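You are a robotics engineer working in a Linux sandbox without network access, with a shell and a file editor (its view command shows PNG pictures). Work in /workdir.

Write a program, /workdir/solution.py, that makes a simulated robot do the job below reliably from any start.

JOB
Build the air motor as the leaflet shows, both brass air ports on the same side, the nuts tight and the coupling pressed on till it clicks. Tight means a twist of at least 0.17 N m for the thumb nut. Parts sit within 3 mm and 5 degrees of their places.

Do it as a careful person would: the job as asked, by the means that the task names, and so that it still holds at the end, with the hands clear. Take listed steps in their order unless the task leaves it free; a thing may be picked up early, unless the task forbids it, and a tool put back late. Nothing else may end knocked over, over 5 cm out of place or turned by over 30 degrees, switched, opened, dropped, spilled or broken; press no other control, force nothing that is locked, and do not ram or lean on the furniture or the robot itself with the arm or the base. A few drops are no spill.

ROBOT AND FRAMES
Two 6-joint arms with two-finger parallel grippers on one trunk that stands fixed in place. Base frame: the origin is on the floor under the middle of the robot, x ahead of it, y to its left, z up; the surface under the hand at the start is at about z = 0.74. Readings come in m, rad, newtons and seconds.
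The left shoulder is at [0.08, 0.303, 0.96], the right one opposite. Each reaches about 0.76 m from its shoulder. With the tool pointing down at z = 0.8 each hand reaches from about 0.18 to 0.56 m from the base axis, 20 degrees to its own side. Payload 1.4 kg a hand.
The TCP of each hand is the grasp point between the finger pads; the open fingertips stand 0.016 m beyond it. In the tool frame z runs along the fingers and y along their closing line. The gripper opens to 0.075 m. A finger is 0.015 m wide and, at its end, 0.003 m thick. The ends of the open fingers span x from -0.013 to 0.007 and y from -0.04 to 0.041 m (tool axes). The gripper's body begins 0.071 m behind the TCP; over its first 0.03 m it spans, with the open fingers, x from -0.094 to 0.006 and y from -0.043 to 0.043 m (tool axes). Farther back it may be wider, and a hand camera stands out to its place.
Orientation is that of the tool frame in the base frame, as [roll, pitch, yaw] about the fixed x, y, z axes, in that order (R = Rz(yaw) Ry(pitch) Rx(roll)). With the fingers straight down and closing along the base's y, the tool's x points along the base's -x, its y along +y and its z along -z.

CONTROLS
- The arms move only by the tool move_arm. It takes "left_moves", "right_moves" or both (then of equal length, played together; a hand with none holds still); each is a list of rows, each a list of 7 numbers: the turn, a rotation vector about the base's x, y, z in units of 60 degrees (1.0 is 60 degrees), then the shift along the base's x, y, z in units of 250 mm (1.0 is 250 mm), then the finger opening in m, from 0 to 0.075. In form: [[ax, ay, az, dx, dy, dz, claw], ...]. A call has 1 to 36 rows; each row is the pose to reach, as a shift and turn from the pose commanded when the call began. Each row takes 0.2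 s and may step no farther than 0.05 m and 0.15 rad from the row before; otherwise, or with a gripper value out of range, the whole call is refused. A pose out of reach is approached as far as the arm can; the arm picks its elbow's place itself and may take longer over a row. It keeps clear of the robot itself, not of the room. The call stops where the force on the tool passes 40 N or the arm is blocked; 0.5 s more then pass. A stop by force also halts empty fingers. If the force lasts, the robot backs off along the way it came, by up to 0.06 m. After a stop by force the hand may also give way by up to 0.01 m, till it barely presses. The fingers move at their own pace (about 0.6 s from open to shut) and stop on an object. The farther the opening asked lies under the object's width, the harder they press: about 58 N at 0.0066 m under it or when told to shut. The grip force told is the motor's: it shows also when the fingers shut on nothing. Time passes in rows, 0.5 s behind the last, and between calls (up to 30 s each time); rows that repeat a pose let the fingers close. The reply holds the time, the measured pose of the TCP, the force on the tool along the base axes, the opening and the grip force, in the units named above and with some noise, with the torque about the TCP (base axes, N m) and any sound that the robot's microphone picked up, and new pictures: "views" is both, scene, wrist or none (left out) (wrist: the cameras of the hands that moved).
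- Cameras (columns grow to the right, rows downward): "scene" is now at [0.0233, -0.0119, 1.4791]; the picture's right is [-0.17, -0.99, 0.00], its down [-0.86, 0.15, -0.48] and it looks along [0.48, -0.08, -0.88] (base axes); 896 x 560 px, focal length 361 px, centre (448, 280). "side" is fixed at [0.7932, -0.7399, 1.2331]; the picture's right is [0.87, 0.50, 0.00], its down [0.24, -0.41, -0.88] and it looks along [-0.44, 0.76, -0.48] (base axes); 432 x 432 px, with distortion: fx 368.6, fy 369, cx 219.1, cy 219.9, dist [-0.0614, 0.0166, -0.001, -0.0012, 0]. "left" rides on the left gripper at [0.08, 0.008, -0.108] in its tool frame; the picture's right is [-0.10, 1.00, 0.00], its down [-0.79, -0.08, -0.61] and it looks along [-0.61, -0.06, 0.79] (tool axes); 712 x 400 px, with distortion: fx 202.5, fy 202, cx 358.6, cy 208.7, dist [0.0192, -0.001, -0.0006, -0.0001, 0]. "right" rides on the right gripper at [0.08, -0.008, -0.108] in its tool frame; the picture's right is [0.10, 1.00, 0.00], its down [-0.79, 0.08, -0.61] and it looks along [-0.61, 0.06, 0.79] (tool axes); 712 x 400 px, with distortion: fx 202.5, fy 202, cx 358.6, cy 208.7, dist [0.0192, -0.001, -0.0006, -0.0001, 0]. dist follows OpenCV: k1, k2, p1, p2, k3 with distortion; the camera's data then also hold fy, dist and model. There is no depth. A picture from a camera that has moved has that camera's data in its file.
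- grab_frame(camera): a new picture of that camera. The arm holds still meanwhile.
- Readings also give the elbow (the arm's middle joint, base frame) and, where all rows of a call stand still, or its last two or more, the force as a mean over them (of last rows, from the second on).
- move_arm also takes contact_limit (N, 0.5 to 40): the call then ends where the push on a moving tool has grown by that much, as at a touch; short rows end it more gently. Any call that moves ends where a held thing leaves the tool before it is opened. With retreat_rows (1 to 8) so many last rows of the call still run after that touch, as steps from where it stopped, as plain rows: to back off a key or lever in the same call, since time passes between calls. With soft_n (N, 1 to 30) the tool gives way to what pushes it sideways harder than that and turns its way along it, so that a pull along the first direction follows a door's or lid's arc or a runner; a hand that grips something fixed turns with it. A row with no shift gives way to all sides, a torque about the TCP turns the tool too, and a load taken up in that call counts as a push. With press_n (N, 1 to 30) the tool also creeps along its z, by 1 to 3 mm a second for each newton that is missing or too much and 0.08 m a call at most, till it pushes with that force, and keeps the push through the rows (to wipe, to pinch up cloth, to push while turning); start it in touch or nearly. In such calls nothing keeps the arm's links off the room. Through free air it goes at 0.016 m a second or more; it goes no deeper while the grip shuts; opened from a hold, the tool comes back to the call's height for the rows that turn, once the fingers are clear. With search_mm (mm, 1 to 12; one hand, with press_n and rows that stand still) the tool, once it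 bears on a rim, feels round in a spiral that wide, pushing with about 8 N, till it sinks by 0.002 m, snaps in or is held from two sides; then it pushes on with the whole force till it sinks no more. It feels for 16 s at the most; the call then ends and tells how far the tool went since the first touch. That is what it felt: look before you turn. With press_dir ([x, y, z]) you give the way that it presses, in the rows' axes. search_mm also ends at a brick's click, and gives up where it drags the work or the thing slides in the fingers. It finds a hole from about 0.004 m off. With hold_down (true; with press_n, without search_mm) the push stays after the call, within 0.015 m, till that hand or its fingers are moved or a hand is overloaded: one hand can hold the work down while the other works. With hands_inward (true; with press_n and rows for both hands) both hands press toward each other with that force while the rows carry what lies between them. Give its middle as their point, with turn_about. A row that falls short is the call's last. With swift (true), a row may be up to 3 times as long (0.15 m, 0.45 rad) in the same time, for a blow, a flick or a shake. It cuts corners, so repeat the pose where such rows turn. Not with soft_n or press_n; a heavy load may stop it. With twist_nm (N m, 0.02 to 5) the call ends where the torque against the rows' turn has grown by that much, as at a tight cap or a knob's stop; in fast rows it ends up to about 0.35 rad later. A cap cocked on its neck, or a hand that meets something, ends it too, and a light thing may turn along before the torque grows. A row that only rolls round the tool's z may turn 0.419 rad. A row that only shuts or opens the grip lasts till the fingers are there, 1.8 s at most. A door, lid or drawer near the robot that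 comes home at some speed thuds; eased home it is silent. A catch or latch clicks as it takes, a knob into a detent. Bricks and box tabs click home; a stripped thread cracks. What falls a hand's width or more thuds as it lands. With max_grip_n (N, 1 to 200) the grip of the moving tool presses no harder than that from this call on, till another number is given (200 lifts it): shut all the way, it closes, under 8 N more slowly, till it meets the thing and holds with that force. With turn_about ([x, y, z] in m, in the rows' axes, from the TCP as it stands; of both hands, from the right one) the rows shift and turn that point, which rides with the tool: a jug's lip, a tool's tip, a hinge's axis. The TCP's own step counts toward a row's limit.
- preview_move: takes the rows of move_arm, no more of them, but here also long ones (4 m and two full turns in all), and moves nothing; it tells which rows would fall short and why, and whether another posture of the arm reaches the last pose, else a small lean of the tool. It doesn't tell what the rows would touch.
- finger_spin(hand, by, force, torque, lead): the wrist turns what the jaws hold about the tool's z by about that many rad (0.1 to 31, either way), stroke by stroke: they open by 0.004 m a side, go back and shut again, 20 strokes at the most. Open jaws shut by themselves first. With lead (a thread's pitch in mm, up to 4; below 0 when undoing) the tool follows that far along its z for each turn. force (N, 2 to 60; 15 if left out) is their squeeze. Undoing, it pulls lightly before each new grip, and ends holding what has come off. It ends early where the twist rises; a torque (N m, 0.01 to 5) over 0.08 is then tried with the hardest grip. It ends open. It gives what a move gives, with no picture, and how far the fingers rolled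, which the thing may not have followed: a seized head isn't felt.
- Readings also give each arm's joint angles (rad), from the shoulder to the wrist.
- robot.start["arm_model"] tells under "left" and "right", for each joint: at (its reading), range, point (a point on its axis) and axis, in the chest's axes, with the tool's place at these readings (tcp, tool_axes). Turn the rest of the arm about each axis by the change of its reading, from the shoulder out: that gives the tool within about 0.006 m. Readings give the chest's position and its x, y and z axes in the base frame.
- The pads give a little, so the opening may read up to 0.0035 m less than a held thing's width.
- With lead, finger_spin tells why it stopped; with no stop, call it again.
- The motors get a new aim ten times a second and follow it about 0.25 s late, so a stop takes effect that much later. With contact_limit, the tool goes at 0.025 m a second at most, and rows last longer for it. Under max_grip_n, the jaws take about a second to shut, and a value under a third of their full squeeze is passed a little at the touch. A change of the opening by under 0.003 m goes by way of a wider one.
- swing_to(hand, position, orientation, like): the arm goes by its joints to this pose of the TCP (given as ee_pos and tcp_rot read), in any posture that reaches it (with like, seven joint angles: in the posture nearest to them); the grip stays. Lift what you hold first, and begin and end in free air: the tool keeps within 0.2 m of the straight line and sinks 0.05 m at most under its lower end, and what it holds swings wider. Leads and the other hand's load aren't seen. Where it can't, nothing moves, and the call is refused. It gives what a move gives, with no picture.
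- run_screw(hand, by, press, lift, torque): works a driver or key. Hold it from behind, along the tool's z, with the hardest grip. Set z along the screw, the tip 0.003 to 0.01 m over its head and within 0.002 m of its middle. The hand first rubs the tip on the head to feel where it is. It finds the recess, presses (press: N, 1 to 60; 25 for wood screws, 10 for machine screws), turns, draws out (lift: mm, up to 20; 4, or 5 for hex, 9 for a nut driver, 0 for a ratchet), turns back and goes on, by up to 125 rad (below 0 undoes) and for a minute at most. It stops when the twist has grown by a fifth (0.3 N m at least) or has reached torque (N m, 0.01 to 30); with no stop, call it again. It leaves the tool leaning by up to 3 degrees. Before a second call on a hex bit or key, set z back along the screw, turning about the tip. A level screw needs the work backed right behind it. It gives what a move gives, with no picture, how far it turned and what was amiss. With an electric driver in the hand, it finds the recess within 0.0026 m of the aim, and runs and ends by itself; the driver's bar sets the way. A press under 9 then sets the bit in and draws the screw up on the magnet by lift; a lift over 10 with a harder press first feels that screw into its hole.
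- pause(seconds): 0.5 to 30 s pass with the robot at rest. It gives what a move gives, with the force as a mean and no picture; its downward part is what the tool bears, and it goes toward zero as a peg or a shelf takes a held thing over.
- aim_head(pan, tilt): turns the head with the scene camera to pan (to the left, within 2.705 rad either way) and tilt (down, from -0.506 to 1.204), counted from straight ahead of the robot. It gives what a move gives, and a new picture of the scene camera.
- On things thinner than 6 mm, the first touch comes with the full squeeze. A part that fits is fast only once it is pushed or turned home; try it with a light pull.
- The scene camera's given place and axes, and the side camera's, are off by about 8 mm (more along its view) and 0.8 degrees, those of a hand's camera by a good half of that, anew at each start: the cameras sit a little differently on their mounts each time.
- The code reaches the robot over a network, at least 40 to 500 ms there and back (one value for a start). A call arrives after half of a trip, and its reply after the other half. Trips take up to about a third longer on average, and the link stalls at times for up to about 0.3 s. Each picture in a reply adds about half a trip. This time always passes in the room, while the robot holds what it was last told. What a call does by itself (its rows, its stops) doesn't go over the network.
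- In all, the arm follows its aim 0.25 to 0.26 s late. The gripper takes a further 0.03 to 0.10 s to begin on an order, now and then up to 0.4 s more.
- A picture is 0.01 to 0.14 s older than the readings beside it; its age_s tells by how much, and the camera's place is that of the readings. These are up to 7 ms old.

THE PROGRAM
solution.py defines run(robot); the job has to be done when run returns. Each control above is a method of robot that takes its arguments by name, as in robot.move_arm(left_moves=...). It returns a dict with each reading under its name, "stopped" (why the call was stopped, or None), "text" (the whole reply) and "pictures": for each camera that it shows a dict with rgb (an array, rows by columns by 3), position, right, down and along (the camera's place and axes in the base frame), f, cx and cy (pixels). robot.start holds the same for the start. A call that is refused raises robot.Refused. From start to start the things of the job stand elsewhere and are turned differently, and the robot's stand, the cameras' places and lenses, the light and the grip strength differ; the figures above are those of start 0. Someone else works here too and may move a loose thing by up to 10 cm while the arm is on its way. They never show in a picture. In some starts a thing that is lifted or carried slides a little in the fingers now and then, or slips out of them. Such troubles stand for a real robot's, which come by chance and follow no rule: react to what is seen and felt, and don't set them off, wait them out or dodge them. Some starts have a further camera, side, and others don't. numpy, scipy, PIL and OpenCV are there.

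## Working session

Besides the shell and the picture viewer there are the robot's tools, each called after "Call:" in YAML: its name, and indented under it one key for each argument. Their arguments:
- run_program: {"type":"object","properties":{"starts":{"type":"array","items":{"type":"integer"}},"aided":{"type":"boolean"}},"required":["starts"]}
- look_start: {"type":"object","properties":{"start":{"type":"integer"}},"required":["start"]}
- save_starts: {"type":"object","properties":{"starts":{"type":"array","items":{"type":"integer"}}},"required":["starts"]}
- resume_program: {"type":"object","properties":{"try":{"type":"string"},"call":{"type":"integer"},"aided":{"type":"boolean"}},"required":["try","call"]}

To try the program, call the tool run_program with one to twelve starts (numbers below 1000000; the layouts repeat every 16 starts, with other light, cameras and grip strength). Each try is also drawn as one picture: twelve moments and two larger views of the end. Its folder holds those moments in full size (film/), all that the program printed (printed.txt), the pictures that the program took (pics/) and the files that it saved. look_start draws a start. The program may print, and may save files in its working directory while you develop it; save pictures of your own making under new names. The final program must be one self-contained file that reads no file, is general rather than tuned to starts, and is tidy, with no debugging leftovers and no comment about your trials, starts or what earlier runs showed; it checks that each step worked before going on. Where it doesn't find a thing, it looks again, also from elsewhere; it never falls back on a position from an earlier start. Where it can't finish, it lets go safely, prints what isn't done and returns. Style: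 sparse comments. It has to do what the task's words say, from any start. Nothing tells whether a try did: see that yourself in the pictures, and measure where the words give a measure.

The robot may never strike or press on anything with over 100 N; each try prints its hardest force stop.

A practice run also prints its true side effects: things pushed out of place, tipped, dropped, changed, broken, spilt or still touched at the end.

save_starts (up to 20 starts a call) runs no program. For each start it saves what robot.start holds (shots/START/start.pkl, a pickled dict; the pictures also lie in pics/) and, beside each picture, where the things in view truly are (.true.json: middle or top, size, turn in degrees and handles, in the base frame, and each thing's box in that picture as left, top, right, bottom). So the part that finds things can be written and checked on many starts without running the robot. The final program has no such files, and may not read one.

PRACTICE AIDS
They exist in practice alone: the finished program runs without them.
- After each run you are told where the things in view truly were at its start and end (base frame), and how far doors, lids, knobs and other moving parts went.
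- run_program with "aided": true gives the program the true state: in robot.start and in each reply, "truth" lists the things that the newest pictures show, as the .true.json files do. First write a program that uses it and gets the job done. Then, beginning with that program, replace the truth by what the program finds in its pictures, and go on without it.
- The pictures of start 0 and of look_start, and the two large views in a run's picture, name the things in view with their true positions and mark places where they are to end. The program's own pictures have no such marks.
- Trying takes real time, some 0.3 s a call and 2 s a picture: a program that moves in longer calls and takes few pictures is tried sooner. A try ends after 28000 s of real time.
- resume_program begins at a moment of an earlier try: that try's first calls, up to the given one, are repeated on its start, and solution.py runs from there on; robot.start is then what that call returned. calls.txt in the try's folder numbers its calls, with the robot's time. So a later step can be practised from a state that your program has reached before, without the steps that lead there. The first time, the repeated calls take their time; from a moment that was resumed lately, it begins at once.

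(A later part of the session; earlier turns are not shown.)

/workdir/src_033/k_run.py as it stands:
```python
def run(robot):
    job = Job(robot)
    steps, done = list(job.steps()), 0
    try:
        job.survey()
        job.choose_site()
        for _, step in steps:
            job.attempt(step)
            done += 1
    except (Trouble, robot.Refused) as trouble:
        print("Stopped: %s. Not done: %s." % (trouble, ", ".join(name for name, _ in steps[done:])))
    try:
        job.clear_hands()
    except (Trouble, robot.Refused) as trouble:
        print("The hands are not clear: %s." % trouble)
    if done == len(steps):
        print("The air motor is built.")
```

```bash
cd /workdir && ls src dev && wc -l src/*.py && cat src/f_arm.py
```

```text
dev:
ba0.py
ba1.py
bl0.py
chaos.py
cks.txt
clean.py
col0.py
common.py
crops.py
drop.py
ed.py
ends.py
err1.py
err2.py
err3.py
ex1.py
ex2.py
ex3.py
exlib.py
fake.py
fing0.py
fing1.py
fr0.py
fr1.py
fr2.py
full.py
hook.py
kin0.py
lg.sh
mk.sh
models0.py
mont.py
mv.py
over.py
over2.py
parts_dim.py
pl0.py
q1.py
q2.py
q3.py
q4.py
q5.py
q6.py
rect.py
s_bear.py
sd0.py
sd1.py
sd2.py
slam0.py
t1.py
t10.py
t11.py
t12.py
t13.py
t14.py
t15.py
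t16.py
t17.py
t18.py
t2.py
t20.py
t21.py
t3.py
t30.py
t36.py
t4.py
t5.py
t6.py
t7.py
t8.py
t9.py
t_fall.py
t_lie.py
t_rand.py
t_slide.py
t_why.py
tlib.py
tr.py
util.py
vis0.py

src:
a_geom.py
b_shapes.py
c_vision.py
d_filter.py
e_scene.py
e_sweep.py
f_arm.py
g_grasp.py
h_bench.py
i_hands.py
j_job.py
k_run.py
   178 src/a_geom.py
   224 src/b_shapes.py
   218 src/c_vision.py
   116 src/d_filter.py
   217 src/e_scene.py
   133 src/e_sweep.py
   230 src/f_arm.py
   117 src/g_grasp.py
   206 src/h_bench.py
   238 src/i_hands.py
   476 src/j_job.py
    19 src/k_run.py
  2372 total
# ---------------------------------------------------------------- moving the arms

STIFFNESS = np.array([80, 80, 80, 40, 10, 10])
STICK = 2.4 * MM


class Trouble(Exception):
    """A step has failed in a way that the caller may be able to mend."""


class Stopped(Trouble):
    """The robot has ended a move on its force reading."""


def camera_mount(side):
    s = 1 if side == "left" else -1
    return rigid(pose(np.array([[-0.0975 * s, -0.7866, -0.6097], [0.9952, -0.077 * s, -0.0597 * s], [0, -0.6126, 0.7904]]),
                      [0.08, 0.008 * s, -0.1066]))


class Arm:
    """One arm. Poses given to it are true poses of the tool."""

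    def __init__(self, robot, scene, side):
        self.robot, self.scene, self.side = robot, scene, side
        self.tool = ToolFrame(scene.filter, side, robot.start)
        self.camera = Frame(scene.filter, self.tool, camera_mount(side), spread([4, 4, 6], 0.4))
        self.command, self.opening, self.held, self.other = self.tool.reading, 0.075, None, None
        self.reply, self.load, self.trim, self.grip_gap = robot.start, 0.0, np.zeros(3), 0.0
        self.adrift, self.failures = False, []
        self.home = pose(tool_axes(0), [0.24, np.sign(SHOULDER[side][1]) * 0.44, 0.95])
        scene.tools.append(self.tool)

    def pose(self):
        return self.tool.pose()

    def reach(self, *poses):
        """The room left to the joints' ends and to the other arm's side of the bench."""
        return min(min(self.tool.joints_for(T)[1], 3 * (np.sign(self.home[1, 3]) * T[1, 3] + 0.22)) for T in poses)

    def outward(self, T):
        return unit((T[:3, 3] - SHOULDER[self.side]) * [1, 1, 0])

    def take(self, reply):
        self.reply = reply
        for tool in self.scene.tools:
            tool.read(reply)
        return reply

    def play(self, commands, opening=None, **options):
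        self.opening = self.opening if opening is None else opening
        for i in range(0, len(commands), 36):
            part = commands[i:i + 36]
            rows = [[*(rotvec(T[:3, :3] @ self.command[:3, :3].T) / (60 * DEG)).tolist(),
                     *((T[:3, 3] - self.command[:3, 3]) / 0.25).tolist(), float(self.opening)] for T in part]
            reply = self.take(self.robot.move_arm(**{self.side + "_moves": rows}, **options))
            short = "out of reach" in reply["text"]
            self.command = self.tool.reading if reply["stopped"] or short else part[-1]
            self.adrift |= bool(reply["stopped"]) or short
            if self.held and self.tool.shape.gap < 0.45 * self.grip_gap:
                raise Trouble("the %s slipped out of the fingers" % self.let_go().name)
            if reply["stopped"] and "twist_nm" not in options:
                raise Stopped("the %s arm was stopped: %s" % (self.side, reply["stopped"]))
            if short and norm(commands[-1][:3, 3] - self.command[:3, 3]) > 0.015:
                raise Trouble("the %s arm fell short" % self.side)
            if reply["stopped"] or short:
                break
        return reply

    def let_go(self):
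        thing, self.held, self.load = self.held, None, 0.0
        thing.attach(self.scene.world)
        return thing

    def aim(self, T, push=0.0):
        """The joint command that holds the hand at T under its load while it pushes down."""
        q, room = self.tool.joints_for(T)
        if q is None or room < -0.01 and room < self.tool.joints_for(self.pose())[1] - 0.01:
            raise Trouble("a pose is out of reach")
        force = (self.load - push) * T[2, :3]
        point = apply(self.held.rel, self.held.shape.middle) if self.held else np.array([0, 0, 0.016])
        return q + jacobian(self.side, q).T @ np.r_[force, np.cross(point, force)] / STIFFNESS

    def follow(self, poses, opening=None, step=0.04, hold=2, push=0.0, **options):
        """Goes through the poses, from each to the next by its joints."""
        commands, q = [self.command], joints(self.side, self.command)
        for T in poses:
            goal = np.clip(self.aim(T, push), Q_MIN - [0, 0, 0.06, 0, 0, 0], Q_MAX)
            q = goal if q is None else q
            d = twist(commands[-1], forward(self.side, goal))
            n = max(1, int(np.ceil(max(norm(d[:3]) / step, norm(d[3:]) / 0.14))))
            while True:
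                part = [forward(self.side, q + (goal - q) * (i + 1) / n) for i in range(n)]
                steps = np.array([twist(a, b) for a, b in zip([commands[-1], *part], part)])
                if norm(steps[:, :3]).max() < 0.048 and norm(steps[:, 3:]).max() < 0.147 or n > 80:
                    break
                n += 1
            commands, q = commands + part, goal
        return self.play(commands[1:] + commands[-1:] * hold, opening, **options)

    def line(self, T, opening=None, step=0.02, **options):
        start = self.pose()
        n = max(1, int(np.ceil(norm(T[:3, 3] - start[:3, 3]) / step)))
        return self.follow([blend(start, T, (i + 1) / n) for i in range(n)], opening, **options)

    def miss(self, T):
        return T[:3, 3] - self.pose()[:3, 3]

    def sink(self, T, gain=0.0, **options):
        """A step down to T. The joints stick, so the command leads by the trim, which is learnt in free air."""
        self.line(shifted(T, self.trim), **options)
        self.trim = np.clip(self.trim + np.clip(gain * self.miss(T), -0.005, 0.005), -0.012, 0.012)
        return self.miss(T)

    def relax(self):
        """Takes the lead out of the command, so that the hand stays where it is when it is shaken."""
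        self.follow([self.pose()], hold=1)

    def fingers(self, opening, **options):
        return self.play([self.command], opening, **options)

    def view(self):
        return View(self.robot.grab_frame(camera=self.side)["pictures"][self.side], self.camera)

    def look(self, *wanted, watch=None):
        """Takes a picture and fits it. The held part may have slid, and the watched one may have been moved."""
        for again in (0, 1):
            if again:
                self.take(self.robot.pause(seconds=0.7))
            view, T = self.view(), self.pose()
            if self.held:
                slide = self.held.variance(spread([0, 0, 4], 0), pose(None, T[:3, 3]))
                slide += self.held.variance(spread([0.5 + 3 * again, 0, 0.5 + 3 * again], [0, 6 + 8 * again, 0]), T)
                self.scene.has_moved(view, self.held, slide)
            if watch:
                shove = watch.variance(spread([6, 6, 0], [0, 0, 8]), pose(None, watch.pose()[:3, 3]))
                self.scene.has_moved(view, watch, shove)
            found = self.scene.fit(view, wanted)
            if wanted[0] in found and len(set(found) & set(wanted)) >= min(2, len(wanted)):
                break
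        return found

    def surface(self, T=None):
        """Points on the hand, the forearm and the upper arm."""
        T = self.pose() if T is None else T
        t = np.linspace(0, 1, 7)[:, None, None, None]
        hand = [(p[:, None] * t + p * (1 - t)).reshape(-1, 3) for p in Gripper.pieces(self.tool.shape.gap)]
        hand = np.unique(np.round(np.vstack(hand) / 0.008), axis=0) * 0.008
        points = chain(self.side, self.tool.joints_for(T)[0])[1]
        bones = np.vstack([np.linspace(points[i], points[i + 1], 9) for i in (1, 2, 3)])
        ball = 0.04 * unit(np.array(block(*[(-1, 0, 1)] * 3), float))
        return np.vstack([apply(T, hand), (bones[:, None] + ball).reshape(-1, 3)])

    def clearance(self, T, gap, points):
        low = min(apply(T, p)[:, 2].min() for p in Gripper.pieces(gap)[::-1]) - TABLE
        return min(low, Gripper.distance(apply(inv(T), points), gap))

    def outline(self, T):
        """Corners of the hand and its load."""
        P = np.vstack(Gripper.pieces(self.opening))
        return apply(T, np.vstack([P, apply(self.held.rel, self.held.shape.corners)]) if self.held else P)

    def above(self, T, height):
        """A pose higher up. A nearly straight arm misses its aim, so it is drawn in as it rises."""
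        q = self.tool.joints_for(T)[0]
        straight = 1 if q is None else ramp(q[2], 55 * DEG, 40 * DEG)
        return shifted(T, height * (UP - 0.4 * straight * self.outward(T)))

    def raised(self, T, level):
        """Poses that take the hand and its load from T up above a level, drawing in where the reach ends."""
        path, need = [], level - self.outline(T)[:, 2].min()
        steps = int(np.ceil(need / 0.03))
        for i in range(steps):
            options = [shifted(self.above(T, need / steps), k * 0.004 * self.outward(T)) for k in (*range(0, -14, -1), 1, 2, 3)]
            T = next((U for bend in (48 * DEG * (i > 0), 0) for U in options
                      if self.reach(U) > 0.015 and self.tool.joints_for(U)[0][2] > bend), options[0])
            path.append(T)
        return path

    def route_room(self, poses, gap):
        """The least room that the hand and its load have along a route, not counting its tight ends."""
        qs = [self.tool.joints_for(T) for T in poses]
        if min(room for _, room in qs[1:]) < 0:
            return -1.0
        points = np.vstack([self.scene.cloud(self.pose()[:3, 3], 2, self.held), self.other.surface()])
        load = self.held and ConvexHull(apply(self.held.rel, self.held.shape.corners)).equations
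        least = 0.03
        for (a, _), (b, _) in zip(qs, qs[1:]):
            for t in np.linspace(0, 1, int(np.abs(b - a).max() / 0.04) + 2)[1:]:
                T = self.tool.true_pose(a + t * (b - a))
                near = points[np.abs(points - T[:3, 3]).max(1) < 0.28]
                room = self.clearance(T, gap, near)
                if self.held:
                    P = apply(inv(T), near[norm(near - T[:3, 3]) < 0.11])
                    room = min(room, self.outline(T)[:, 2].min() - TABLE, *(P @ load[:, :3].T + load[:, 3]).max(1))
                ends = min(norm(T[:3, 3] - E[:3, 3]) for E in (poses[0], poses[-1]))
                least = min(least, room + max(0, 0.014 - 0.25 * ends))
        return least

    def route(self, T, opening=None, least=0.003):
        """Poses that lead to T through free air, or None. Corners are repeated so that they are not cut."""
        start, best = self.pose(), (least, None)
        gap = max(self.tool.shape.gap, self.opening if opening is None else opening)
        routes = [(0, []), (0.85, []), (0.87, []), (0.89, []), (0.87, [self.home]), (0.835, [])]
        for level, via in routes[int(norm(T[:2, 3] - start[:2, 3]) > 0.04):]:
            up, down = self.raised(start, level), [T, *self.raised(T, level)]
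            poses = [*up, *up[-1:] * 2, *via, *down[1:][-1:] * 2, *down[::-1]]
            best = max(best, (self.route_room([start, *poses], gap), poses), key=lambda b: b[0])
            if best[0] > 0.012:
                break
        return best[1]

    def travel(self, T, opening=None, route=None):
        route = route or self.route(T, opening)
        if not route:
            raise Trouble("no free way for the %s arm" % self.side)
        self.follow(route, opening, hold=4)
        self.trim = -STICK * UP
        if norm(self.miss(T)) > 0.025:
            raise Trouble("the %s hand did not get to its place" % self.side)

    def park(self):
        if norm(self.pose()[:3, 3] - self.home[:3, 3]) > 0.02:
            self.travel(self.home, route=self.route(self.home, least=-0.02))
        if self.adrift:
            # After a move that was cut short, only an absolute move tells again what the robot is aiming at.
            T = forward(self.side, self.aim(self.home))
            self.take(self.robot.swing_to(hand=self.side, position=T[:3, 3].tolist(),
                                          orientation=Rotation.from_matrix(T[:3, :3]).as_euler("xyz").tolist()))
            self.command, self.adrift = T, False
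```

```bash
cd /workdir && cat src/i_hands.py
```

```text
# ---------------------------------------------------------------- taking and leaving things

class Hands(Bench):
    def come_to(self, plan, alone=True):
        """Brings the open fingers round a thing."""
        arm, thing, grip, planned = plan.arm, plan.thing, plan.grip, plan.thing.pose()
        self.sought = whole = self.base if thing in self.built else thing
        if alone:
            arm.other.park()

        def goal(height=0.0):
            return arm.above(thing.pose() @ plan.hold, height)

        def check(most):
            found = arm.look(thing, *self.landmarks(thing), watch=whole)
            d = twist(planned, thing.pose())
            if not (thing in found or thing is whole and len(set(found) & set(self.landmarks(thing))) > 1) \
                    or norm(d[:3]) > most or norm(d[3:]) > 12 * DEG:
                raise Trouble("the %s is not where it was" % thing.name)

        top = apply(thing.pose(), thing.shape.corners)[:, 2].max()
        arm.travel(arm.raised(goal(), max(top + 0.02, arm.outline(goal())[:, 2].min() + 0.045))[-1], grip.wide)
        check(0.02)
        if self.face_port(thing):
            raise Trouble("the port of the %s is on the other side" % thing.name)
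        if norm(twist(planned, thing.pose())[:3]) > 0.005 and \
                strain(arm, goal(), [grip.wide], self.scene.cloud(planned[:3, 3], 0.3, whole), 0.02, 0.001) == np.inf:
            raise Trouble("the %s is not where it was" % thing.name)
        planned = thing.pose()
        arm.follow([*arm.raised(goal(0.02), arm.outline(arm.pose())[:, 2].min() - 0.01)[::-1], goal(0.02)])
        for again in range(3):
            if again:
                arm.line(goal(0.02))
            arm.sink(goal(0.012), 0.8)
            check(0.01)
            arm.sink(goal(0.004), 0.7)
            arm.sink(goal(), 0.3)
            arm.relax()
            check(0.01)
            miss = arm.miss(goal())
            note("  at grip", mm(miss))
            if abs(miss[2]) < 0.0013 + 0.0005 * again and norm(miss[:2]) < 0.0025 + 0.0005 * again:
                break
        if norm(miss) > 0.007:
            raise Trouble("the fingers do not get round the %s" % thing.name)

    def landmarks(self, thing):
        """The parts of the motor that can be seen, if the thing is on it or on its way there."""
        if thing not in self.built and not isinstance(thing.parent, ToolFrame):
            return []
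        return [t for t in self.built[::-1] if t is not thing and t.name not in ("vane", "bearing")]

    @staticmethod
    def close_on(arm, thing, grip):
        arm.grip, arm.grip_gap = grip, arm.fingers(0)[arm.side + "_finger_gap"]
        note("  closed", thing.name, arm.grip_gap)
        if not max(grip.width - 0.005, 0.0008) < arm.grip_gap < grip.width + 0.003:
            raise Trouble("the fingers missed the %s" % thing.name)

    def pick(self, plan):
        arm, thing, grip = plan.arm, plan.thing, plan.grip
        note("PICK", thing.name, arm.side, "%.2f" % plan.cost, show(thing.pose() @ plan.hold), show(plan.target @ plan.hold))
        if arm.held is thing:
            return
        self.come_to(plan)
        self.close_on(arm, thing, grip)
        arm.held, arm.load = thing, sum(WEIGHTS[t.name] for t in self.scene.things if t.rides_on(thing))
        thing.attach(arm.tool)
        thing.loosen(spread([0.4, 2, 0.3], [2, 0.7, 2]), arm.pose())
        arm.tool.forget(0.7)
        point = [grip.x, 0, grip.tip + 0.004]
        self.filter.constrain(arm.tool, thing, lambda T: [apply(T, point)[1], T[1, 2]], [0.2 * MM, 0.4 * DEG])
        if thing.name == "vane":
            self.filter.constrain(arm.tool, thing, lambda T: T[1, 0], 0.3 * DEG)
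        self.lift(arm)
        self.see_held(arm)

    @staticmethod
    def see_held(arm, *marks, watch=None):
        found = arm.look(arm.held, *marks, watch=watch)
        if arm.held not in found:
            raise Trouble("the %s sits askew in the fingers" % arm.held.name)
        return found

    def lift(self, arm, height=0.025):
        """Straight up, and clear of the motor if the load is on it."""
        level = arm.outline(arm.pose())[:, 2].min() + height
        if arm.held and self.built and arm.held is not self.base \
                and norm(arm.held.pose()[:2, 3] - self.base.pose()[:2, 3]) < 0.05:
            level = max(level, self.motor_top() + 0.012)
        arm.follow(arm.raised(arm.pose(), level), step=0.015)

    def motor_top(self):
        return max(apply(t.pose(), t.shape.corners)[:, 2].max() for t in self.built)

    @staticmethod
    def release(arm, opening):
        arm.load = 0.0
        arm.relax()
        arm.let_go()
        arm.fingers(opening)
        arm.tool.forget(0.7)

    def set_down(self, plan):
        arm, thing = plan.arm, plan.thing

        def goal(height):
            return shifted(plan.target, UP * height) @ inv(thing.rel)

        arm.travel(goal(0.025))
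        arm.look(thing)
        arm.line(goal(0.016))
        arm.sink(goal(0.008), 0.8)
        arm.look(thing)
        arm.sink(goal(0.001))
        arm.sink(goal(-0.001), push=arm.load, step=0.005)
        note("  set down", mm(arm.miss(goal(0))), state(arm))
        self.release(arm, plan.grip.wide)
        self.sought = thing
        thing.loosen(spread([1, 1, 3], [3, 3, 1.5]), pose(None, thing.pose()[:3, 3]))
        self.settle(thing)
        self.lift(arm, 0.03)
        if isinstance(plan.grip, Pinch):
            self.examine(thing)
        elif thing not in arm.look(thing, watch=thing):
            raise Trouble("the %s did not stay where it was put" % thing.name)

    def move(self, plan):
        self.pick(plan)
        self.set_down(plan)

    def free_spots(self, thing, side):
        """Places on the bench, away from the motor, that the hand on that side reaches; the best first."""
        P = self.scene.cloud(np.array([0.3, 0, TABLE]), 0.7, thing)[::3, :2]
        spots = np.array(block(np.arange(0.28, 0.47, 0.02), side * np.arange(0.1, 0.47, 0.02), [TABLE]))
        spots = spots[self.top[tuple(np.round((spots[:, :2] - GRID[0, 0]) / CELL).astype(int).T)] > 0]
        # The coupling is still about when a hand holds the motor from the side.
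        way = [1, thing.name != "coupling"]
        room = np.array([min(norm(P - s[:2]).min(), norm((s[:2] - self.site[:2, 3]) * way) - 0.06) for s in spots])
        score, best = np.minimum(room - thing.shape.radius, 0.07) - 0.15 * norm(spots[:, :2] - [0.36, 0.2 * side]), []
        for i in np.argsort(-score):
            if room[i] > thing.shape.radius + 0.01 and all(norm(spots[i] - s) > 0.05 for s in best):
                best.append(spots[i])
        return best

    def aside(self, thing, rests, grips=None, then=None, spots=3):
        """A plan to leave a thing in one of its rests on a free spot; if possible so that `then` finds a way on from there."""
        side, best = np.sign(thing.pose()[1, 3]) or 1, None
        for spot in self.free_spots(thing, side)[:spots] + self.free_spots(thing, -side)[:spots // 3]:
            targets = [shifted(T, spot) for T in rests]
            first = plan_carry(self.scene, self.arms, thing, targets, 0.025, grips=grips)
            best = best or first
            if first and (not then or then(first.target)):
                return first
            targets = [T for T in targets if first and len(targets) > 1 and then(T)]
            plan = targets and plan_carry(self.scene, self.arms, thing, targets, 0.025, grips=grips)
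            if plan:
                return plan
        return best

    def stand_up(self, thing):
        """A plan that sets a fallen part upright, or else lays it down where that can be done."""
        kind, down = thing.name, way_down(thing)
        steep = Pinch(*PINCHES[kind], (46, 52, 57, 62, -42, -36, -30))
        flat = Pinch(*PINCHES[kind], (90, 110, 70, 130, -90, -70, -110, -50))
        sides = [resting(kind, down if down[1] else (1, 0, 0), a) for a in AROUND[::2]]

        def then(here):
            spot = [*apply(here, thing.shape.middle)[:2], TABLE]
            plan = plan_carry(self.scene, self.arms, thing, spun([pose(None, spot)]), 0.025, grips=[steep], here=here)
            return plan and plan.cost < 3.5

        # A nut on its head may be taken from any side, and the cylinder may stand on either end.
        for R in [rz(np.pi / 3)] * 6 if down[2] > 0 else [ry(np.pi)] * 2 if kind == "cylinder" else [np.eye(3)]:
            thing.turn(R, thing.shape.middle)
            plan = self.aside(thing, sides, [SHANK], then) if down[2] > 0 \
                else self.aside(thing, spun([np.eye(4)]), [steep], spots=9)
            if plan:
                return plan
        return self.aside(thing, sides, [flat], then, 6)

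    def set_aside(self, thing, then=None):
        """Moves a thing to a better place. If it is hemmed in, a neighbour goes instead."""
        near = [t for t in self.scene.things if t.name in ("cylinder", "plate", "nut", "coupling") and t not in (thing, *self.built)
                and norm(t.pose()[:2, 3] - thing.pose()[:2, 3]) < t.shape.span + thing.shape.span + 0.03]
        for mover in (thing, *near):
            if lying(mover.pose()) and mover.name in FALLS:
                plan = self.stand_up(mover)
            else:
                rests = spun([np.eye(4)], AROUND[::2] if mover.shape.period else [0])
                plan = self.aside(mover, rests, GRIPS[mover.name] + ENDS.get(mover.name, []), then if mover is thing else None)
            if plan:
                return self.move(plan)
        raise Trouble("no hand can take the %s" % thing.name)

    def fetch(self, thing, targets, rise, tilts=(-15, 60), headings=AROUND, grips=None):
        """Takes a thing so that it can be put on one of the targets, moving it to a better place first if need be."""
        def way(here=None):
            return plan_carry(self.scene, self.arms, thing, targets(), rise, tilts, grips, headings, here=here)

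        for _ in range(5):
            for arm in self.arms:
                if arm.held and arm.held.name != "vane" and (arm.held is not thing or isinstance(arm.grip, Pinch) or not way()):
                    self.put_away(arm)
            plan = None if thing.parent is self.world and lying(thing.pose()) else way()
            if plan:
                self.pick(plan)
                return plan
            if thing.name == "vane":
                break
            note("RELAY")
            self.set_aside(thing, way)
        raise Trouble("no hand can bring the %s to its place" % thing.name)

    def put_away(self, arm):
        """Leaves what a hand holds on a free spot."""
        thing, rests = arm.held, spun([np.eye(4)], AROUND if arm.held.shape.period else [0])
        self.lift(arm)
        plan = self.aside(thing, rests, spots=12)
        if not plan and isinstance(arm.grip, Pinch):
            down = min(FALLS[thing.name], key=lambda d: abs(d[2]) - d @ thing.rel[2, :3])
            plan = self.aside(thing, [resting(thing.name, down, a) for a in AROUND], spots=12)
        if not plan:
            raise Trouble("there is no place to leave the %s" % thing.name)
        self.set_down(plan)

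    def clear_hands(self, keep=()):
        """Lets go of everything but the kinds of things to keep, and parks the arms."""
        for arm in sorted(self.arms, key=lambda a: -a.pose()[2, 3]):
            low = arm.outline(arm.pose())[:, 2].min()
            if arm.held and arm.held.name not in keep:
                self.put_away(arm)
            elif low < 0.85:
                arm.relax()
                if not arm.held:
                    arm.fingers(max(arm.opening, min(0.075, arm.tool.shape.gap + 0.012)))
                self.lift(arm, 0.855 - low)
            arm.park()
```

```bash
cd /workdir && cat src/j_job.py src/k_run.py
```

```text
# ---------------------------------------------------------------- the job

class Seat:
    """Where a kind of part belongs on another. Heights are over that place, in mm: the part first meets something at
    `entry`, is lowered by `stages`, and may be left under `enough`. It ends with the given play (mm, degrees)."""

    def __init__(self, kind, on, place, entry, stages, enough, play, tilts=(-15, 30), turn=0.0, headings=AROUND, grips=None):
        self.kind, self.on, self.rel, self.play = kind, on, pose(rz(turn), np.array(place) * MM), spread(*play)
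        self.entry, self.stages, self.enough = entry * MM, np.array(stages) * MM, enough * MM
        self.tilts, self.headings, self.grips, self.rise = tilts, headings, grips, self.entry - self.stages[-1] + 0.02
        self.thing = self.arm = self.hold = self.turn = None

    def pose(self):
        return self.on.pose() @ self.rel

    def targets(self):
        turns = np.arange(0, 2 * np.pi - 0.01, SHAPES[self.kind].period or 2 * np.pi)
        return spun([shifted(self.pose(), UP * self.stages[-1])], turns)

    def over(self, height, offset=(0, 0), turn=0.0):
        """The tool's pose that holds the part at a height. The rotor keeps to the middle of the bore till it is low."""
        T = self.pose() @ self.turn @ pose(rz(turn), [*offset, height]) @ inv(self.thing.rel)
        return shifted(T, self.on.pose()[:3, 1] * 0.002 * ramp(height, 0.01, 0.013) * (self.kind == "rotor"))

    def height(self):
        return (inv(self.pose()) @ self.thing.pose())[2, 3]

    def filled(self):
        """Whether the part has got there and is out of the fingers."""
        return bool(self.thing) and self.thing is not self.arm.held \
            and norm((inv(self.pose()) @ self.thing.pose())[:2, 3]) < 0.006


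PITCH, LEAD_IN, TIGHT = 1 * MM, 6 * MM, 0.44
ROLL_STIFFNESS = 7.0
TRIES = 6


class Job(Hands):
    # ------------------------------------------------------------ lowering a part into its seat

    def loose(self, kind):
        return min((t for t in self.scene.all(kind) if t not in self.built),
                   key=lambda t: (t.parent is self.world, t is not self.sought, norm(t.pose()[:2, 3] - [0.3, 0])))

    def see_both(self, arm):
        marks = self.landmarks(arm.held)
        if not set(self.see_held(arm, *marks, watch=self.base)) & set(marks):
            self.sought = self.base
            raise Trouble("the motor is not where it was")

    def carry_to(self, seat):
        seat.thing = None
        plan = self.fetch(self.loose(seat.kind), seat.targets, seat.rise, seat.tilts, seat.headings, seat.grips)
        seat.thing, seat.arm, seat.hold = plan.thing, plan.arm, plan.target @ plan.hold
        seat.turn = pose(rz(heading(inv(seat.pose()) @ plan.target)))
        T = seat.over(seat.entry + 0.02)
        plan.arm.other.park()
        plan.arm.travel([T, *plan.arm.raised(T, self.motor_top() + 0.012)][-1])
        self.see_both(plan.arm)

    def line_up(self, seat):
        """Brings the part to rest just over the opening."""
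        arm = seat.arm
        for _ in range(3):
            arm.line(seat.over(seat.entry + 0.016))
            arm.trim = -STICK * UP
            arm.sink(seat.over(seat.entry + 0.009), 0.8)
            arm.sink(seat.over(seat.entry + 0.005), 0.6)
            self.see_both(arm)
            if norm(arm.miss(seat.over(seat.entry + 0.005))) < 0.003:
                break
        arm.sink(seat.over(seat.entry + 0.003), 0.5)
        arm.sink(seat.over(seat.entry + 0.0015), 0.5)
        note("  lined up", mm(arm.miss(seat.over(seat.entry + 0.0015))), state(arm))

    def wiggle(self, arm, at, radius, turn, push):
        """Pushes down while circling and twisting about the pose at(offset, turn), which frees a part from a chamfer."""
        angles = np.arange(19) * np.pi / 3
        radii = radius * np.minimum(angles / (2 * np.pi), 1) * np.minimum((angles[-1] - angles) / 3, 1)
        poses = [at(r * rz(a)[:2, 0], turn * np.sin(a * 2 / 3)) for a, r in zip(angles, radii)]
        self.base.loosen(spread([0.7, 0.7, 0], [0, 0, 1]))
        arm.follow([shifted(T, arm.trim * [1, 1, 0]) for T in poses], push=push)

    def lower(self, seat, height):
        """Lets the part down to a height. Says whether it got there."""
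        arm, near = seat.arm, height + min(0.002, 0.4 * (seat.enough - seat.stages[-1]))
        arm.sink(seat.over(height), step=0.003)
        note("  lower", seat.kind, mm(height), mm((inv(seat.pose()) @ seat.thing.pose())[:3, 3]), state(arm))
        for radius, goal in ((0.002, near), (0.004, max(near, seat.enough))):
            if seat.height() > goal:
                self.wiggle(arm, lambda *way: seat.over(height, *way), radius, (1.5 if seat.thing.shape.period else 6) * DEG, 2)
                note("  wiggle", mm(radius), mm((inv(seat.pose()) @ seat.thing.pose())[:3, 3]), state(arm))
        return seat.height() < height + 0.002

    def insert(self, seat):
        """Fetches a part and lowers it as far as it goes. It stays in the fingers."""
        self.carry_to(seat)
        for _ in range(3):
            self.line_up(seat)
            for height in seat.stages:
                if not self.lower(seat, height):
                    break
            if seat.height() < seat.enough:
                return
            seat.thing.loosen(spread([0.4, 0, 0.4], [0, 1.5, 0]), seat.arm.pose())
        raise Trouble("the %s does not go in" % seat.kind)

    def leave(self, seat):
        self.release(seat.arm, seat.arm.grip.narrow)
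        self.lift(seat.arm, 0.03)

    def assume(self, seat, height=0.0):
        """Takes it that the part is at a height over its seat."""
        seat.thing.reset(seat.on, seat.rel @ pose(None, UP * height), seat.play)
        if seat.thing not in self.built:
            self.built.append(seat.thing)

    def inspect(self, arm, seat, height=0.0):
        """How far the part stands over that height, as a hand's camera sees it; infinite if it is not there."""
        thing, cocks = seat.thing, seat.kind == "bearing"
        if not arm or norm(arm.pose()[:3, 3] - seat.pose()[:3, 3]) > 0.16:
            arm = self.peek(seat.pose()[:3, 3], 0 if arm else 40 * DEG)
        self.assume(seat, height)
        self.base.loosen(spread([0.7, 0.7, 0], [0, 0, 0.7]))
        thing.loosen(spread([0.2, 0.2, 4], [6, 6, 0] if cocks else [1.5, 1.5, 0]))
        found = arm.look(thing, *self.landmarks(thing), watch=self.base)
        rel = inv(seat.pose()) @ thing.pose()
        note("INSPECT", thing.name, thing in found, show(rel))
        return rel[2, 3] - height + cocks * thing.shape.radius * np.sin(lean(rel)) if thing in found else np.inf

    def confirm(self, seat, most, height=0.0):
        """Makes sure that a part that was left is down in its seat. If not, it counts as loose again."""
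        if self.inspect(seat.arm, seat, height) > most and self.inspect(None, seat, height) > most:
            self.sought, seat.thing = seat.thing, None
            self.built.remove(self.sought)
            self.sought.attach(self.world)
            raise Trouble("the %s is not in its seat" % seat.kind)
        self.assume(seat, height)

    def press(self, seat, axes, top, opening, force, radius=0.0):
        """Pushes with the fingertips toward the height top over a seat. Says whether they got there."""
        arm = seat.arm

        def goal(height, offset=(0, 0)):
            return pose(axes, apply(seat.pose(), [*offset, top + height]) - 0.016 * axes[:, 2])

        self.assume(seat)
        if norm(arm.miss(goal(0.022))[:2]) > 0.02:
            arm.other.park()
            arm.travel(arm.raised(goal(0), self.motor_top() + 0.025)[-1], opening)
        arm.line(goal(0.022), opening)
        arm.look(*self.landmarks(seat.thing), watch=self.base)
        arm.trim = -STICK * UP
        arm.sink(goal(0.014), 0.8)
        with suppress(Stopped):
            arm.sink(goal(0), step=0.004)
            arm.sink(goal(0), push=force, step=0.008)
            if radius:
                self.wiggle(arm, lambda offset, _: goal(0, offset), radius, 0, force)
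        down = arm.miss(goal(0))[2] > -0.0025
        note("  press", mm(arm.miss(goal(0))), state(arm))
        arm.relax()
        self.lift(arm, 0.03)
        return down

    # ------------------------------------------------------------ the steps

    def choose_site(self):
        """The motor is built where both hands reach it, its ports facing away, so that each can work at one stud."""
        def cost(spot):
            return 8 * norm(spot[:2] - [0.34, 0]) + sum(1 + 9 * ("rack" in t.name) for t in self.in_the_way(spot))

        self.site = pose(rz(np.pi / 2), min(np.array(block((0.32, 0.34, 0.36), np.linspace(-0.04, 0.04, 5), [TABLE])), key=cost))

    def in_the_way(self, spot):
        return [t for t in self.scene.things if not t.rides_on(self.base)
                and norm(apply(t.pose(), t.shape.skin)[:, :2] - spot[:2]).min() < 0.05 + 0.5 * t.shape.height]

    def place_base(self, play=1.0):
        d, tall = twist(self.site, self.base.pose()), any(t.name == "nut" for t in self.built)
        if norm(d[:3]) > 0.03 * play or norm(d[3:]) > 20 * DEG * play:
            for spot in np.linspace(self.site[:3, 3], self.base.pose()[:3, 3], 4 if tall else 1):
                for thing in self.in_the_way(spot):
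                    if "rack" not in thing.name:
                        self.set_aside(thing)
            if tall:
                self.slide_motor()
            else:
                self.set_down(self.fetch(self.base, lambda: [self.site], 0.025))
        if not self.built and self.face_port(self.base):
            raise Trouble("the port of the base is on the other side")
        self.built = self.built or [self.base]

    def slide_motor(self):
        """With nuts on it the motor is too tall to be lifted by its base, so it is slid back, or else left where it is."""
        base, start = self.base, self.base.pose()
        plan = plan_carry(self.scene, self.arms, base, [self.site], 0.025, (-15, 64), [FLANKS])
        if not plan:
            return
        arm = plan.arm
        note("SLIDE", arm.side, show(start), show(start @ plan.hold))
        self.come_to(plan)
        self.close_on(arm, base, FLANKS)
        hold = inv(base.pose()) @ arm.pose()
        try:
            arm.follow([blend(start, self.site, t) @ hold for t in np.linspace(0, 1, 12)[1:]], step=0.01)
        finally:
            T = arm.pose() @ inv(hold)
            base.rel = pose(rz(heading(T)), [*T[:2, 3], TABLE])
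            base.loosen(spread([3, 3, 0], [0, 0, 4]))
        arm.relax()
        arm.fingers(FLANKS.wide)
        self.lift(arm)
        arm.look(*self.landmarks(base), watch=base)
        self.clear_hands()

    def fit_part(self, seat):
        if not seat.filled():
            self.insert(seat)
            with suppress(Stopped):
                seat.arm.sink(seat.over(0), push=seat.arm.load + 3)
            note("  home", mm(seat.height()), state(seat.arm))
            self.leave(seat)
        self.confirm(seat, 0.003)

    def fit_bearing(self, seat):
        if not seat.filled():
            self.insert(seat)
            self.leave(seat)
        for force, radius in ((6, 0), (14, 0.0015), (20, 0.0025)):
            down = self.press(seat, tool_axes(heading(seat.hold) + np.pi), 0.008, 0.016, force, radius)
            seat.arm.fingers(0.04)
            if down and self.inspect(seat.arm, seat) < 0.0035:
                return self.assume(seat)
        self.confirm(seat, 0.003)

    @staticmethod
    def turn_for(rotor, slot):
        """The turn of the rotor that brings a slot to the wide side of the bore."""
        return wrap((slot + 1) * np.pi / 2 - heading(rotor.rel))

    def turn_rotor(self, rotor, slot, offset=0.0):
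        by = self.turn_for(rotor, slot) + offset
        if abs(by) < 8 * DEG:
            return
        plan = plan_carry(self.scene, self.arms, rotor, [rotor.pose() @ pose(rz(by))], 0.02, (0, 0), [SHAFT], sweep=by)
        if not plan:
            raise Trouble("no hand can turn the rotor")
        arm = plan.arm
        note("TURN", by / DEG, arm.side)
        self.come_to(plan)
        self.close_on(arm, rotor, SHAFT)
        hold, start = inv(rotor.pose()) @ arm.pose(), arm.pose()
        try:
            arm.follow([rotor.pose() @ pose(rz(a)) @ hold for a in np.linspace(0, by, 2 + int(abs(by) / 0.13))[1:]])
        finally:
            rotor.turn(rz(heading(arm.pose()) - heading(start)))
            rotor.loosen(spread([0.2, 0.2, 0.1], [0.3, 0.3, 3]))
            self.base.loosen(spread([0.5, 0.5, 0], [0, 0, 0.7]))
        arm.relax()
        arm.fingers(SHAFT.wide)
        self.lift(arm)
        arm.look(rotor, *self.landmarks(rotor), watch=self.base)
        note("  rotor", show(rotor.rel))

    def fit_vane(self, seat, slot):
        rotor = seat.on

        def cost(offset):
            total, by = 2 * offset ** 2, self.turn_for(rotor, slot) + offset
            for a in (by - 5 * DEG, by + 5 * DEG):
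                targets = [rotor.pose() @ pose(rz(a)) @ inv(rotor.pose()) @ T for T in seat.targets()]
                plan = total < np.inf and plan_carry(self.scene, self.arms, self.loose("vane"), targets, seat.rise, seat.tilts)
                total += plan.cost / 2 if plan else np.inf
            return total + 0.3 * (abs(by) > 8 * DEG)

        if not seat.filled():
            self.turn_rotor(rotor, slot, min(np.array([0, 20, -20, 35, -35, 48, -48]) * DEG, key=cost))
            self.insert(seat)
            self.leave(seat)
        if self.inspect(seat.arm, seat) > 0.005:
            self.press(seat, seat.hold[:3, :3], 0.042, 0.001, 3)
            self.confirm(seat, 0.005)
        self.assume(seat)

    def start_nut(self, seat):
        if not seat.filled():
            self.insert(seat)
            seat.arm.sink(seat.over(LEAD_IN), push=2)
            self.leave(seat)
        self.confirm(seat, 0.003, LEAD_IN)

    def nut_on(self, seat):
        return seat.thing, self.left if seat.pose()[1, 3] > self.base.pose()[1, 3] else self.right

    @staticmethod
    def on_nut(nut, yaw):
        return pose(None, nut.pose()[:3, 3]) @ NUT.tool(yaw, 0)

    def roll(self, arm, nut, to, lead=0.0, **options):
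        """Turns the hand round the nut's axis to a heading. Returns the reply and how far it went clockwise."""
        out = np.arctan2(*arm.outward(nut.pose())[1::-1])

        def now():
            return out + wrap(heading(arm.pose()) + np.pi - out)

        start = now()
        steps = np.linspace(start, to, 2 + int(abs(to - start) / 0.135))[1:]
        reply = arm.follow([shifted(self.on_nut(nut, a), UP * lead * (a - start) / (2 * np.pi)) for a in steps], **options)
        return reply, start - now()

    def grip_nut(self, arm, nut, yaw):
        self.roll(arm, nut, yaw)
        self.base.loosen(spread([0.7, 0.7, 0], [0, 0, 2]))
        if nut not in arm.look(nut, *self.landmarks(nut), watch=self.base):
            raise Trouble("the nut is not to be seen")
        arm.line(self.on_nut(nut, yaw))
        self.close_on(arm, nut, NUT)

    @staticmethod
    def free_nut(arm):
        arm.relax()
        arm.fingers(NUT.wide)

    def stroke(self, arm, nut, first, last, twist_nm):
        """One turn of the nut by the fingers. Says whether the twist rose."""
        self.grip_nut(arm, nut, first)
        reply, turned = self.roll(arm, nut, last, PITCH, push=5, twist_nm=twist_nm)
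        nut.rel = shifted(nut.rel, -UP * PITCH * turned / (2 * np.pi))
        nut.loosen(spread([0, 0, 0.1], 0))
        note("  stroke", round(turned / DEG), "height", mm(nut.rel[2, 3] - 0.07), state(arm))
        self.free_nut(arm)
        return bool(reply["stopped"])

    def reach_nut(self, arm, nut, yaw, alone):
        self.come_to(Plan(0, arm, nut, NUT, inv(nut.pose()) @ self.on_nut(nut, yaw), None), alone)

    def run_nut_down(self, seat):
        """Spins a nut till it is about a turn from the plate."""
        nut, arm = self.nut_on(seat)
        out = np.arctan2(*arm.outward(nut.pose())[1::-1])

        def span():
            ends = []
            for sign in (1, -1):
                ways = out + sign * np.arange(0, 125, 5) * DEG
                ends.append(ways[max(0, np.argmin([arm.reach(self.on_nut(nut, a)) > 0.09 for a in ways] + [0]) - 1)])
            return ends

        self.reach_nut(arm, nut, out, True)
        for _ in range(30):
            first, last = span()
            spare = (nut.rel[2, 3] - 0.07 - 0.6 * MM) / PITCH * 2 * np.pi
            if spare < 0.6 or self.stroke(arm, nut, first, max(last, first - spare), 0.28):
                return self.clear_hands()
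        raise Trouble("the nut does not run down")

    def hold_motor(self, arm):
        def way():
            return plan_carry(self.scene, [arm], self.base, [self.base.pose()], 0.025, (59, 61), [FLANKS])

        if not way() and norm(self.loose("coupling").pose()[:2, 3] - self.base.pose()[:2, 3]) < 0.3:
            self.set_aside(self.loose("coupling"))
        plan = way()
        if not plan:
            raise Trouble("no hand can hold the motor")
        note("HOLD", show(self.base.pose() @ plan.hold))
        self.come_to(plan)
        self.close_on(arm, self.base, FLANKS)
        arm.relax()
        self.base.loosen(spread([1.5, 1.5, 0], [0, 0, 2]))
        arm.look(*self.landmarks(self.base), watch=self.base)

    def tighten(self, seat):
        """One hand holds the motor by its flanks while the other turns the nut home."""
        nut, arm = self.nut_on(seat)
        self.hold_motor(arm.other)
        middle = wrap(heading(arm.other.pose()) + np.pi / 2, np.pi) + np.sign(SHOULDER[arm.side][1]) * 33 * DEG
        first, last = middle + 29 * DEG, middle - 29 * DEG
        self.reach_nut(arm, nut, first, False)
        for _ in range(30):
            if self.stroke(arm, nut, first, last, 0.28) and self.pull_tight(arm, nut, first, last):
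                break
        else:
            raise Trouble("the nut does not get tight")
        seated = self.inspect(arm, seat) < 0.0025
        self.clear_hands()
        if not seated:
            raise Trouble("the nut jams above the plate")

    def pull_tight(self, arm, nut, first, last):
        """Winds up the soft wrist by the angle that the wanted twist takes, till the nut follows no more."""
        self.grip_nut(arm, nut, first)
        twists, angle = [], TIGHT / ROLL_STIFFNESS + 0.9 * DEG
        while len(twists) < 30 and wrap(heading(arm.pose()) + np.pi - last) > 0:
            reply = arm.follow([self.on_nut(nut, heading(arm.pose()) + np.pi - angle)], hold=4)
            twists.append(reply[arm.side + "_torque"][2])
            note("  tight %.1f %.2f" % (heading(arm.pose()) / DEG, twists[-1]), "holder", reply[arm.other.side + "_torque"][2], "lag %.2f" % (rotvec(arm.command[:3, :3] @ arm.tool.reading[:3, :3].T)[2] / DEG))
            if len(twists) > 2 and (np.mean(twists[-2:]) > TIGHT or max(twists[-3:]) < 0.55 * TIGHT):
                break
        self.free_nut(arm)
        return np.mean(twists[-2:]) > 0.9 * TIGHT

    def fit_coupling(self, seat):
        self.insert(seat)
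        arm, clicked = seat.arm, False
        for push in np.arange(4, 32, 3):
            with suppress(Stopped):
                arm.sink(seat.over(max(0, seat.height() - 0.002)), push=push, step=0.01)
            note("  push", push, mm(seat.height()), state(arm))
            if clicked:
                break
            clicked = "snap" in arm.reply["text"] or "click" in arm.reply["text"]
        here = arm.pose()
        with suppress(Stopped):
            for share in (0.6, 0.3, 0):
                arm.follow([here], push=share * push, hold=0)
        if not clicked and seat.height() > 0.001:
            raise Trouble("the coupling did not click")
        self.release(arm, arm.grip.narrow)
        self.assume(seat)

    def steps(self):
        """The steps of the leaflet, each as its name, a method and the arguments."""
        base, rotor = self.base, self.scene.all("rotor")[0]
        yield "placing the base", self.place_base
        yield "the lower bearing", self.fit_bearing, Seat(
            "bearing", base, [0, 0, 8], 8, (3.5,), 6.6, ([0.15, 0.15, 0.1], 0.2), (-15, 38), 0, (0, np.pi), [Grip(5.3, 26)])
        yield "the cylinder", self.fit_part, Seat(
            "cylinder", base, [0, 0, 16], 66, (60, 48, 36, 24, 12, 4, 0), 5, ([0.4, 0.4, 0.1], [0.1, 0.1, 0.7]))
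        yield "the rotor", self.fit_part, Seat(
            "rotor", base, [0, 0, 7.3], 39.5, (33, 22, 13, 10, 4, 0), 5, ([0.4, 0.4, 0.2], [0.3, 0.3, 2]), (-15, 45), np.pi / 2)
        for slot in range(4):
            a = -slot * np.pi / 2
            yield "vane %d" % (slot + 1), self.fit_vane, Seat(
                "vane", rotor, rz(a) @ [15, 0, 8.7], 39.5, (33.5, 26, 20), 28, ([1.2, 0.2, 0.3], [0.5, 1.5, 2]), (30, 65), a), slot
        for slot in (4, 5):
            yield "turning the vanes in", self.turn_rotor, rotor, slot
        yield "the end plate", self.fit_part, Seat(
            "plate", base, [0, 0, 56], 28.5, (25, 20, 12, 4, 0), 5, ([0.5, 0.5, 0.1], [0.1, 0.1, 0.9]))
        yield "the upper bearing", self.fit_bearing, Seat(
            "bearing", base, [0, 0, 62], 22.5, (17, 9.5), 16, ([0.5, 0.5, 0.1], 0.2), (-15, 45))
        nuts = [Seat("nut", base, [x, 0, 70], 12, (6.5,), 9.5, ([0.15, 0.15, 0.3], 0.1), (-15, 45)) for x in STUDS]
        for name, step in (("starting", self.start_nut), ("running down", self.run_nut_down), ("tightening", self.tighten)):
            for number, seat in enumerate(nuts):
                yield "%s nut %d" % (name, number + 1), step, seat
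        yield "the coupling", self.fit_coupling, Seat(
            "coupling", base, [0, 0, 72], 12.5, (8,), 10.5, ([0.5, 0.5, 0.3], 0.5), (0, 10))

    def prepare(self):
        for number in range(2):
            with suppress(Trouble):
                self.survey(number)
                break
        else:
            self.survey(2)
        self.choose_site()

    def attempt(self, step, *arguments):
        """Does a step. After a failure the bench is looked over, and the step is tried in another way."""
        for number in range(TRIES):
            try:
                if number:
                    self.clear_hands(GRIPS if number % 2 else ["vane"])
                    self.take_stock()
                self.place_base(0.6 if number > 1 else 1.0)
                step(*arguments)
                break
            except Exception as trouble:
                note("TROUBLE", repr(trouble), "" if isinstance(trouble, Trouble) else traceback.format_exc())
                if number == TRIES - 1:
                    raise
                for arm in self.arms:
                    arm.failures.append(arm.pose())
        self.left.failures, self.right.failures, self.sought = [], [], None
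def run(robot):
    job, todo = Job(robot), [("the whole motor",)]
    try:
        job.prepare()
        todo = list(job.steps())
        while todo:
            job.attempt(*todo[0][1:])
            todo.pop(0)
    except Exception as trouble:
        print("Stopped, since %s. Not done: %s." % (trouble, ", ".join(step[0] for step in todo)))
    for last in (False, False, True):
        try:
            job.clear_hands()
            break
        except Exception as trouble:
            if last:
                print("The hands are not clear, since %s." % trouble)
    if not todo:
        print("The air motor is built.")
```

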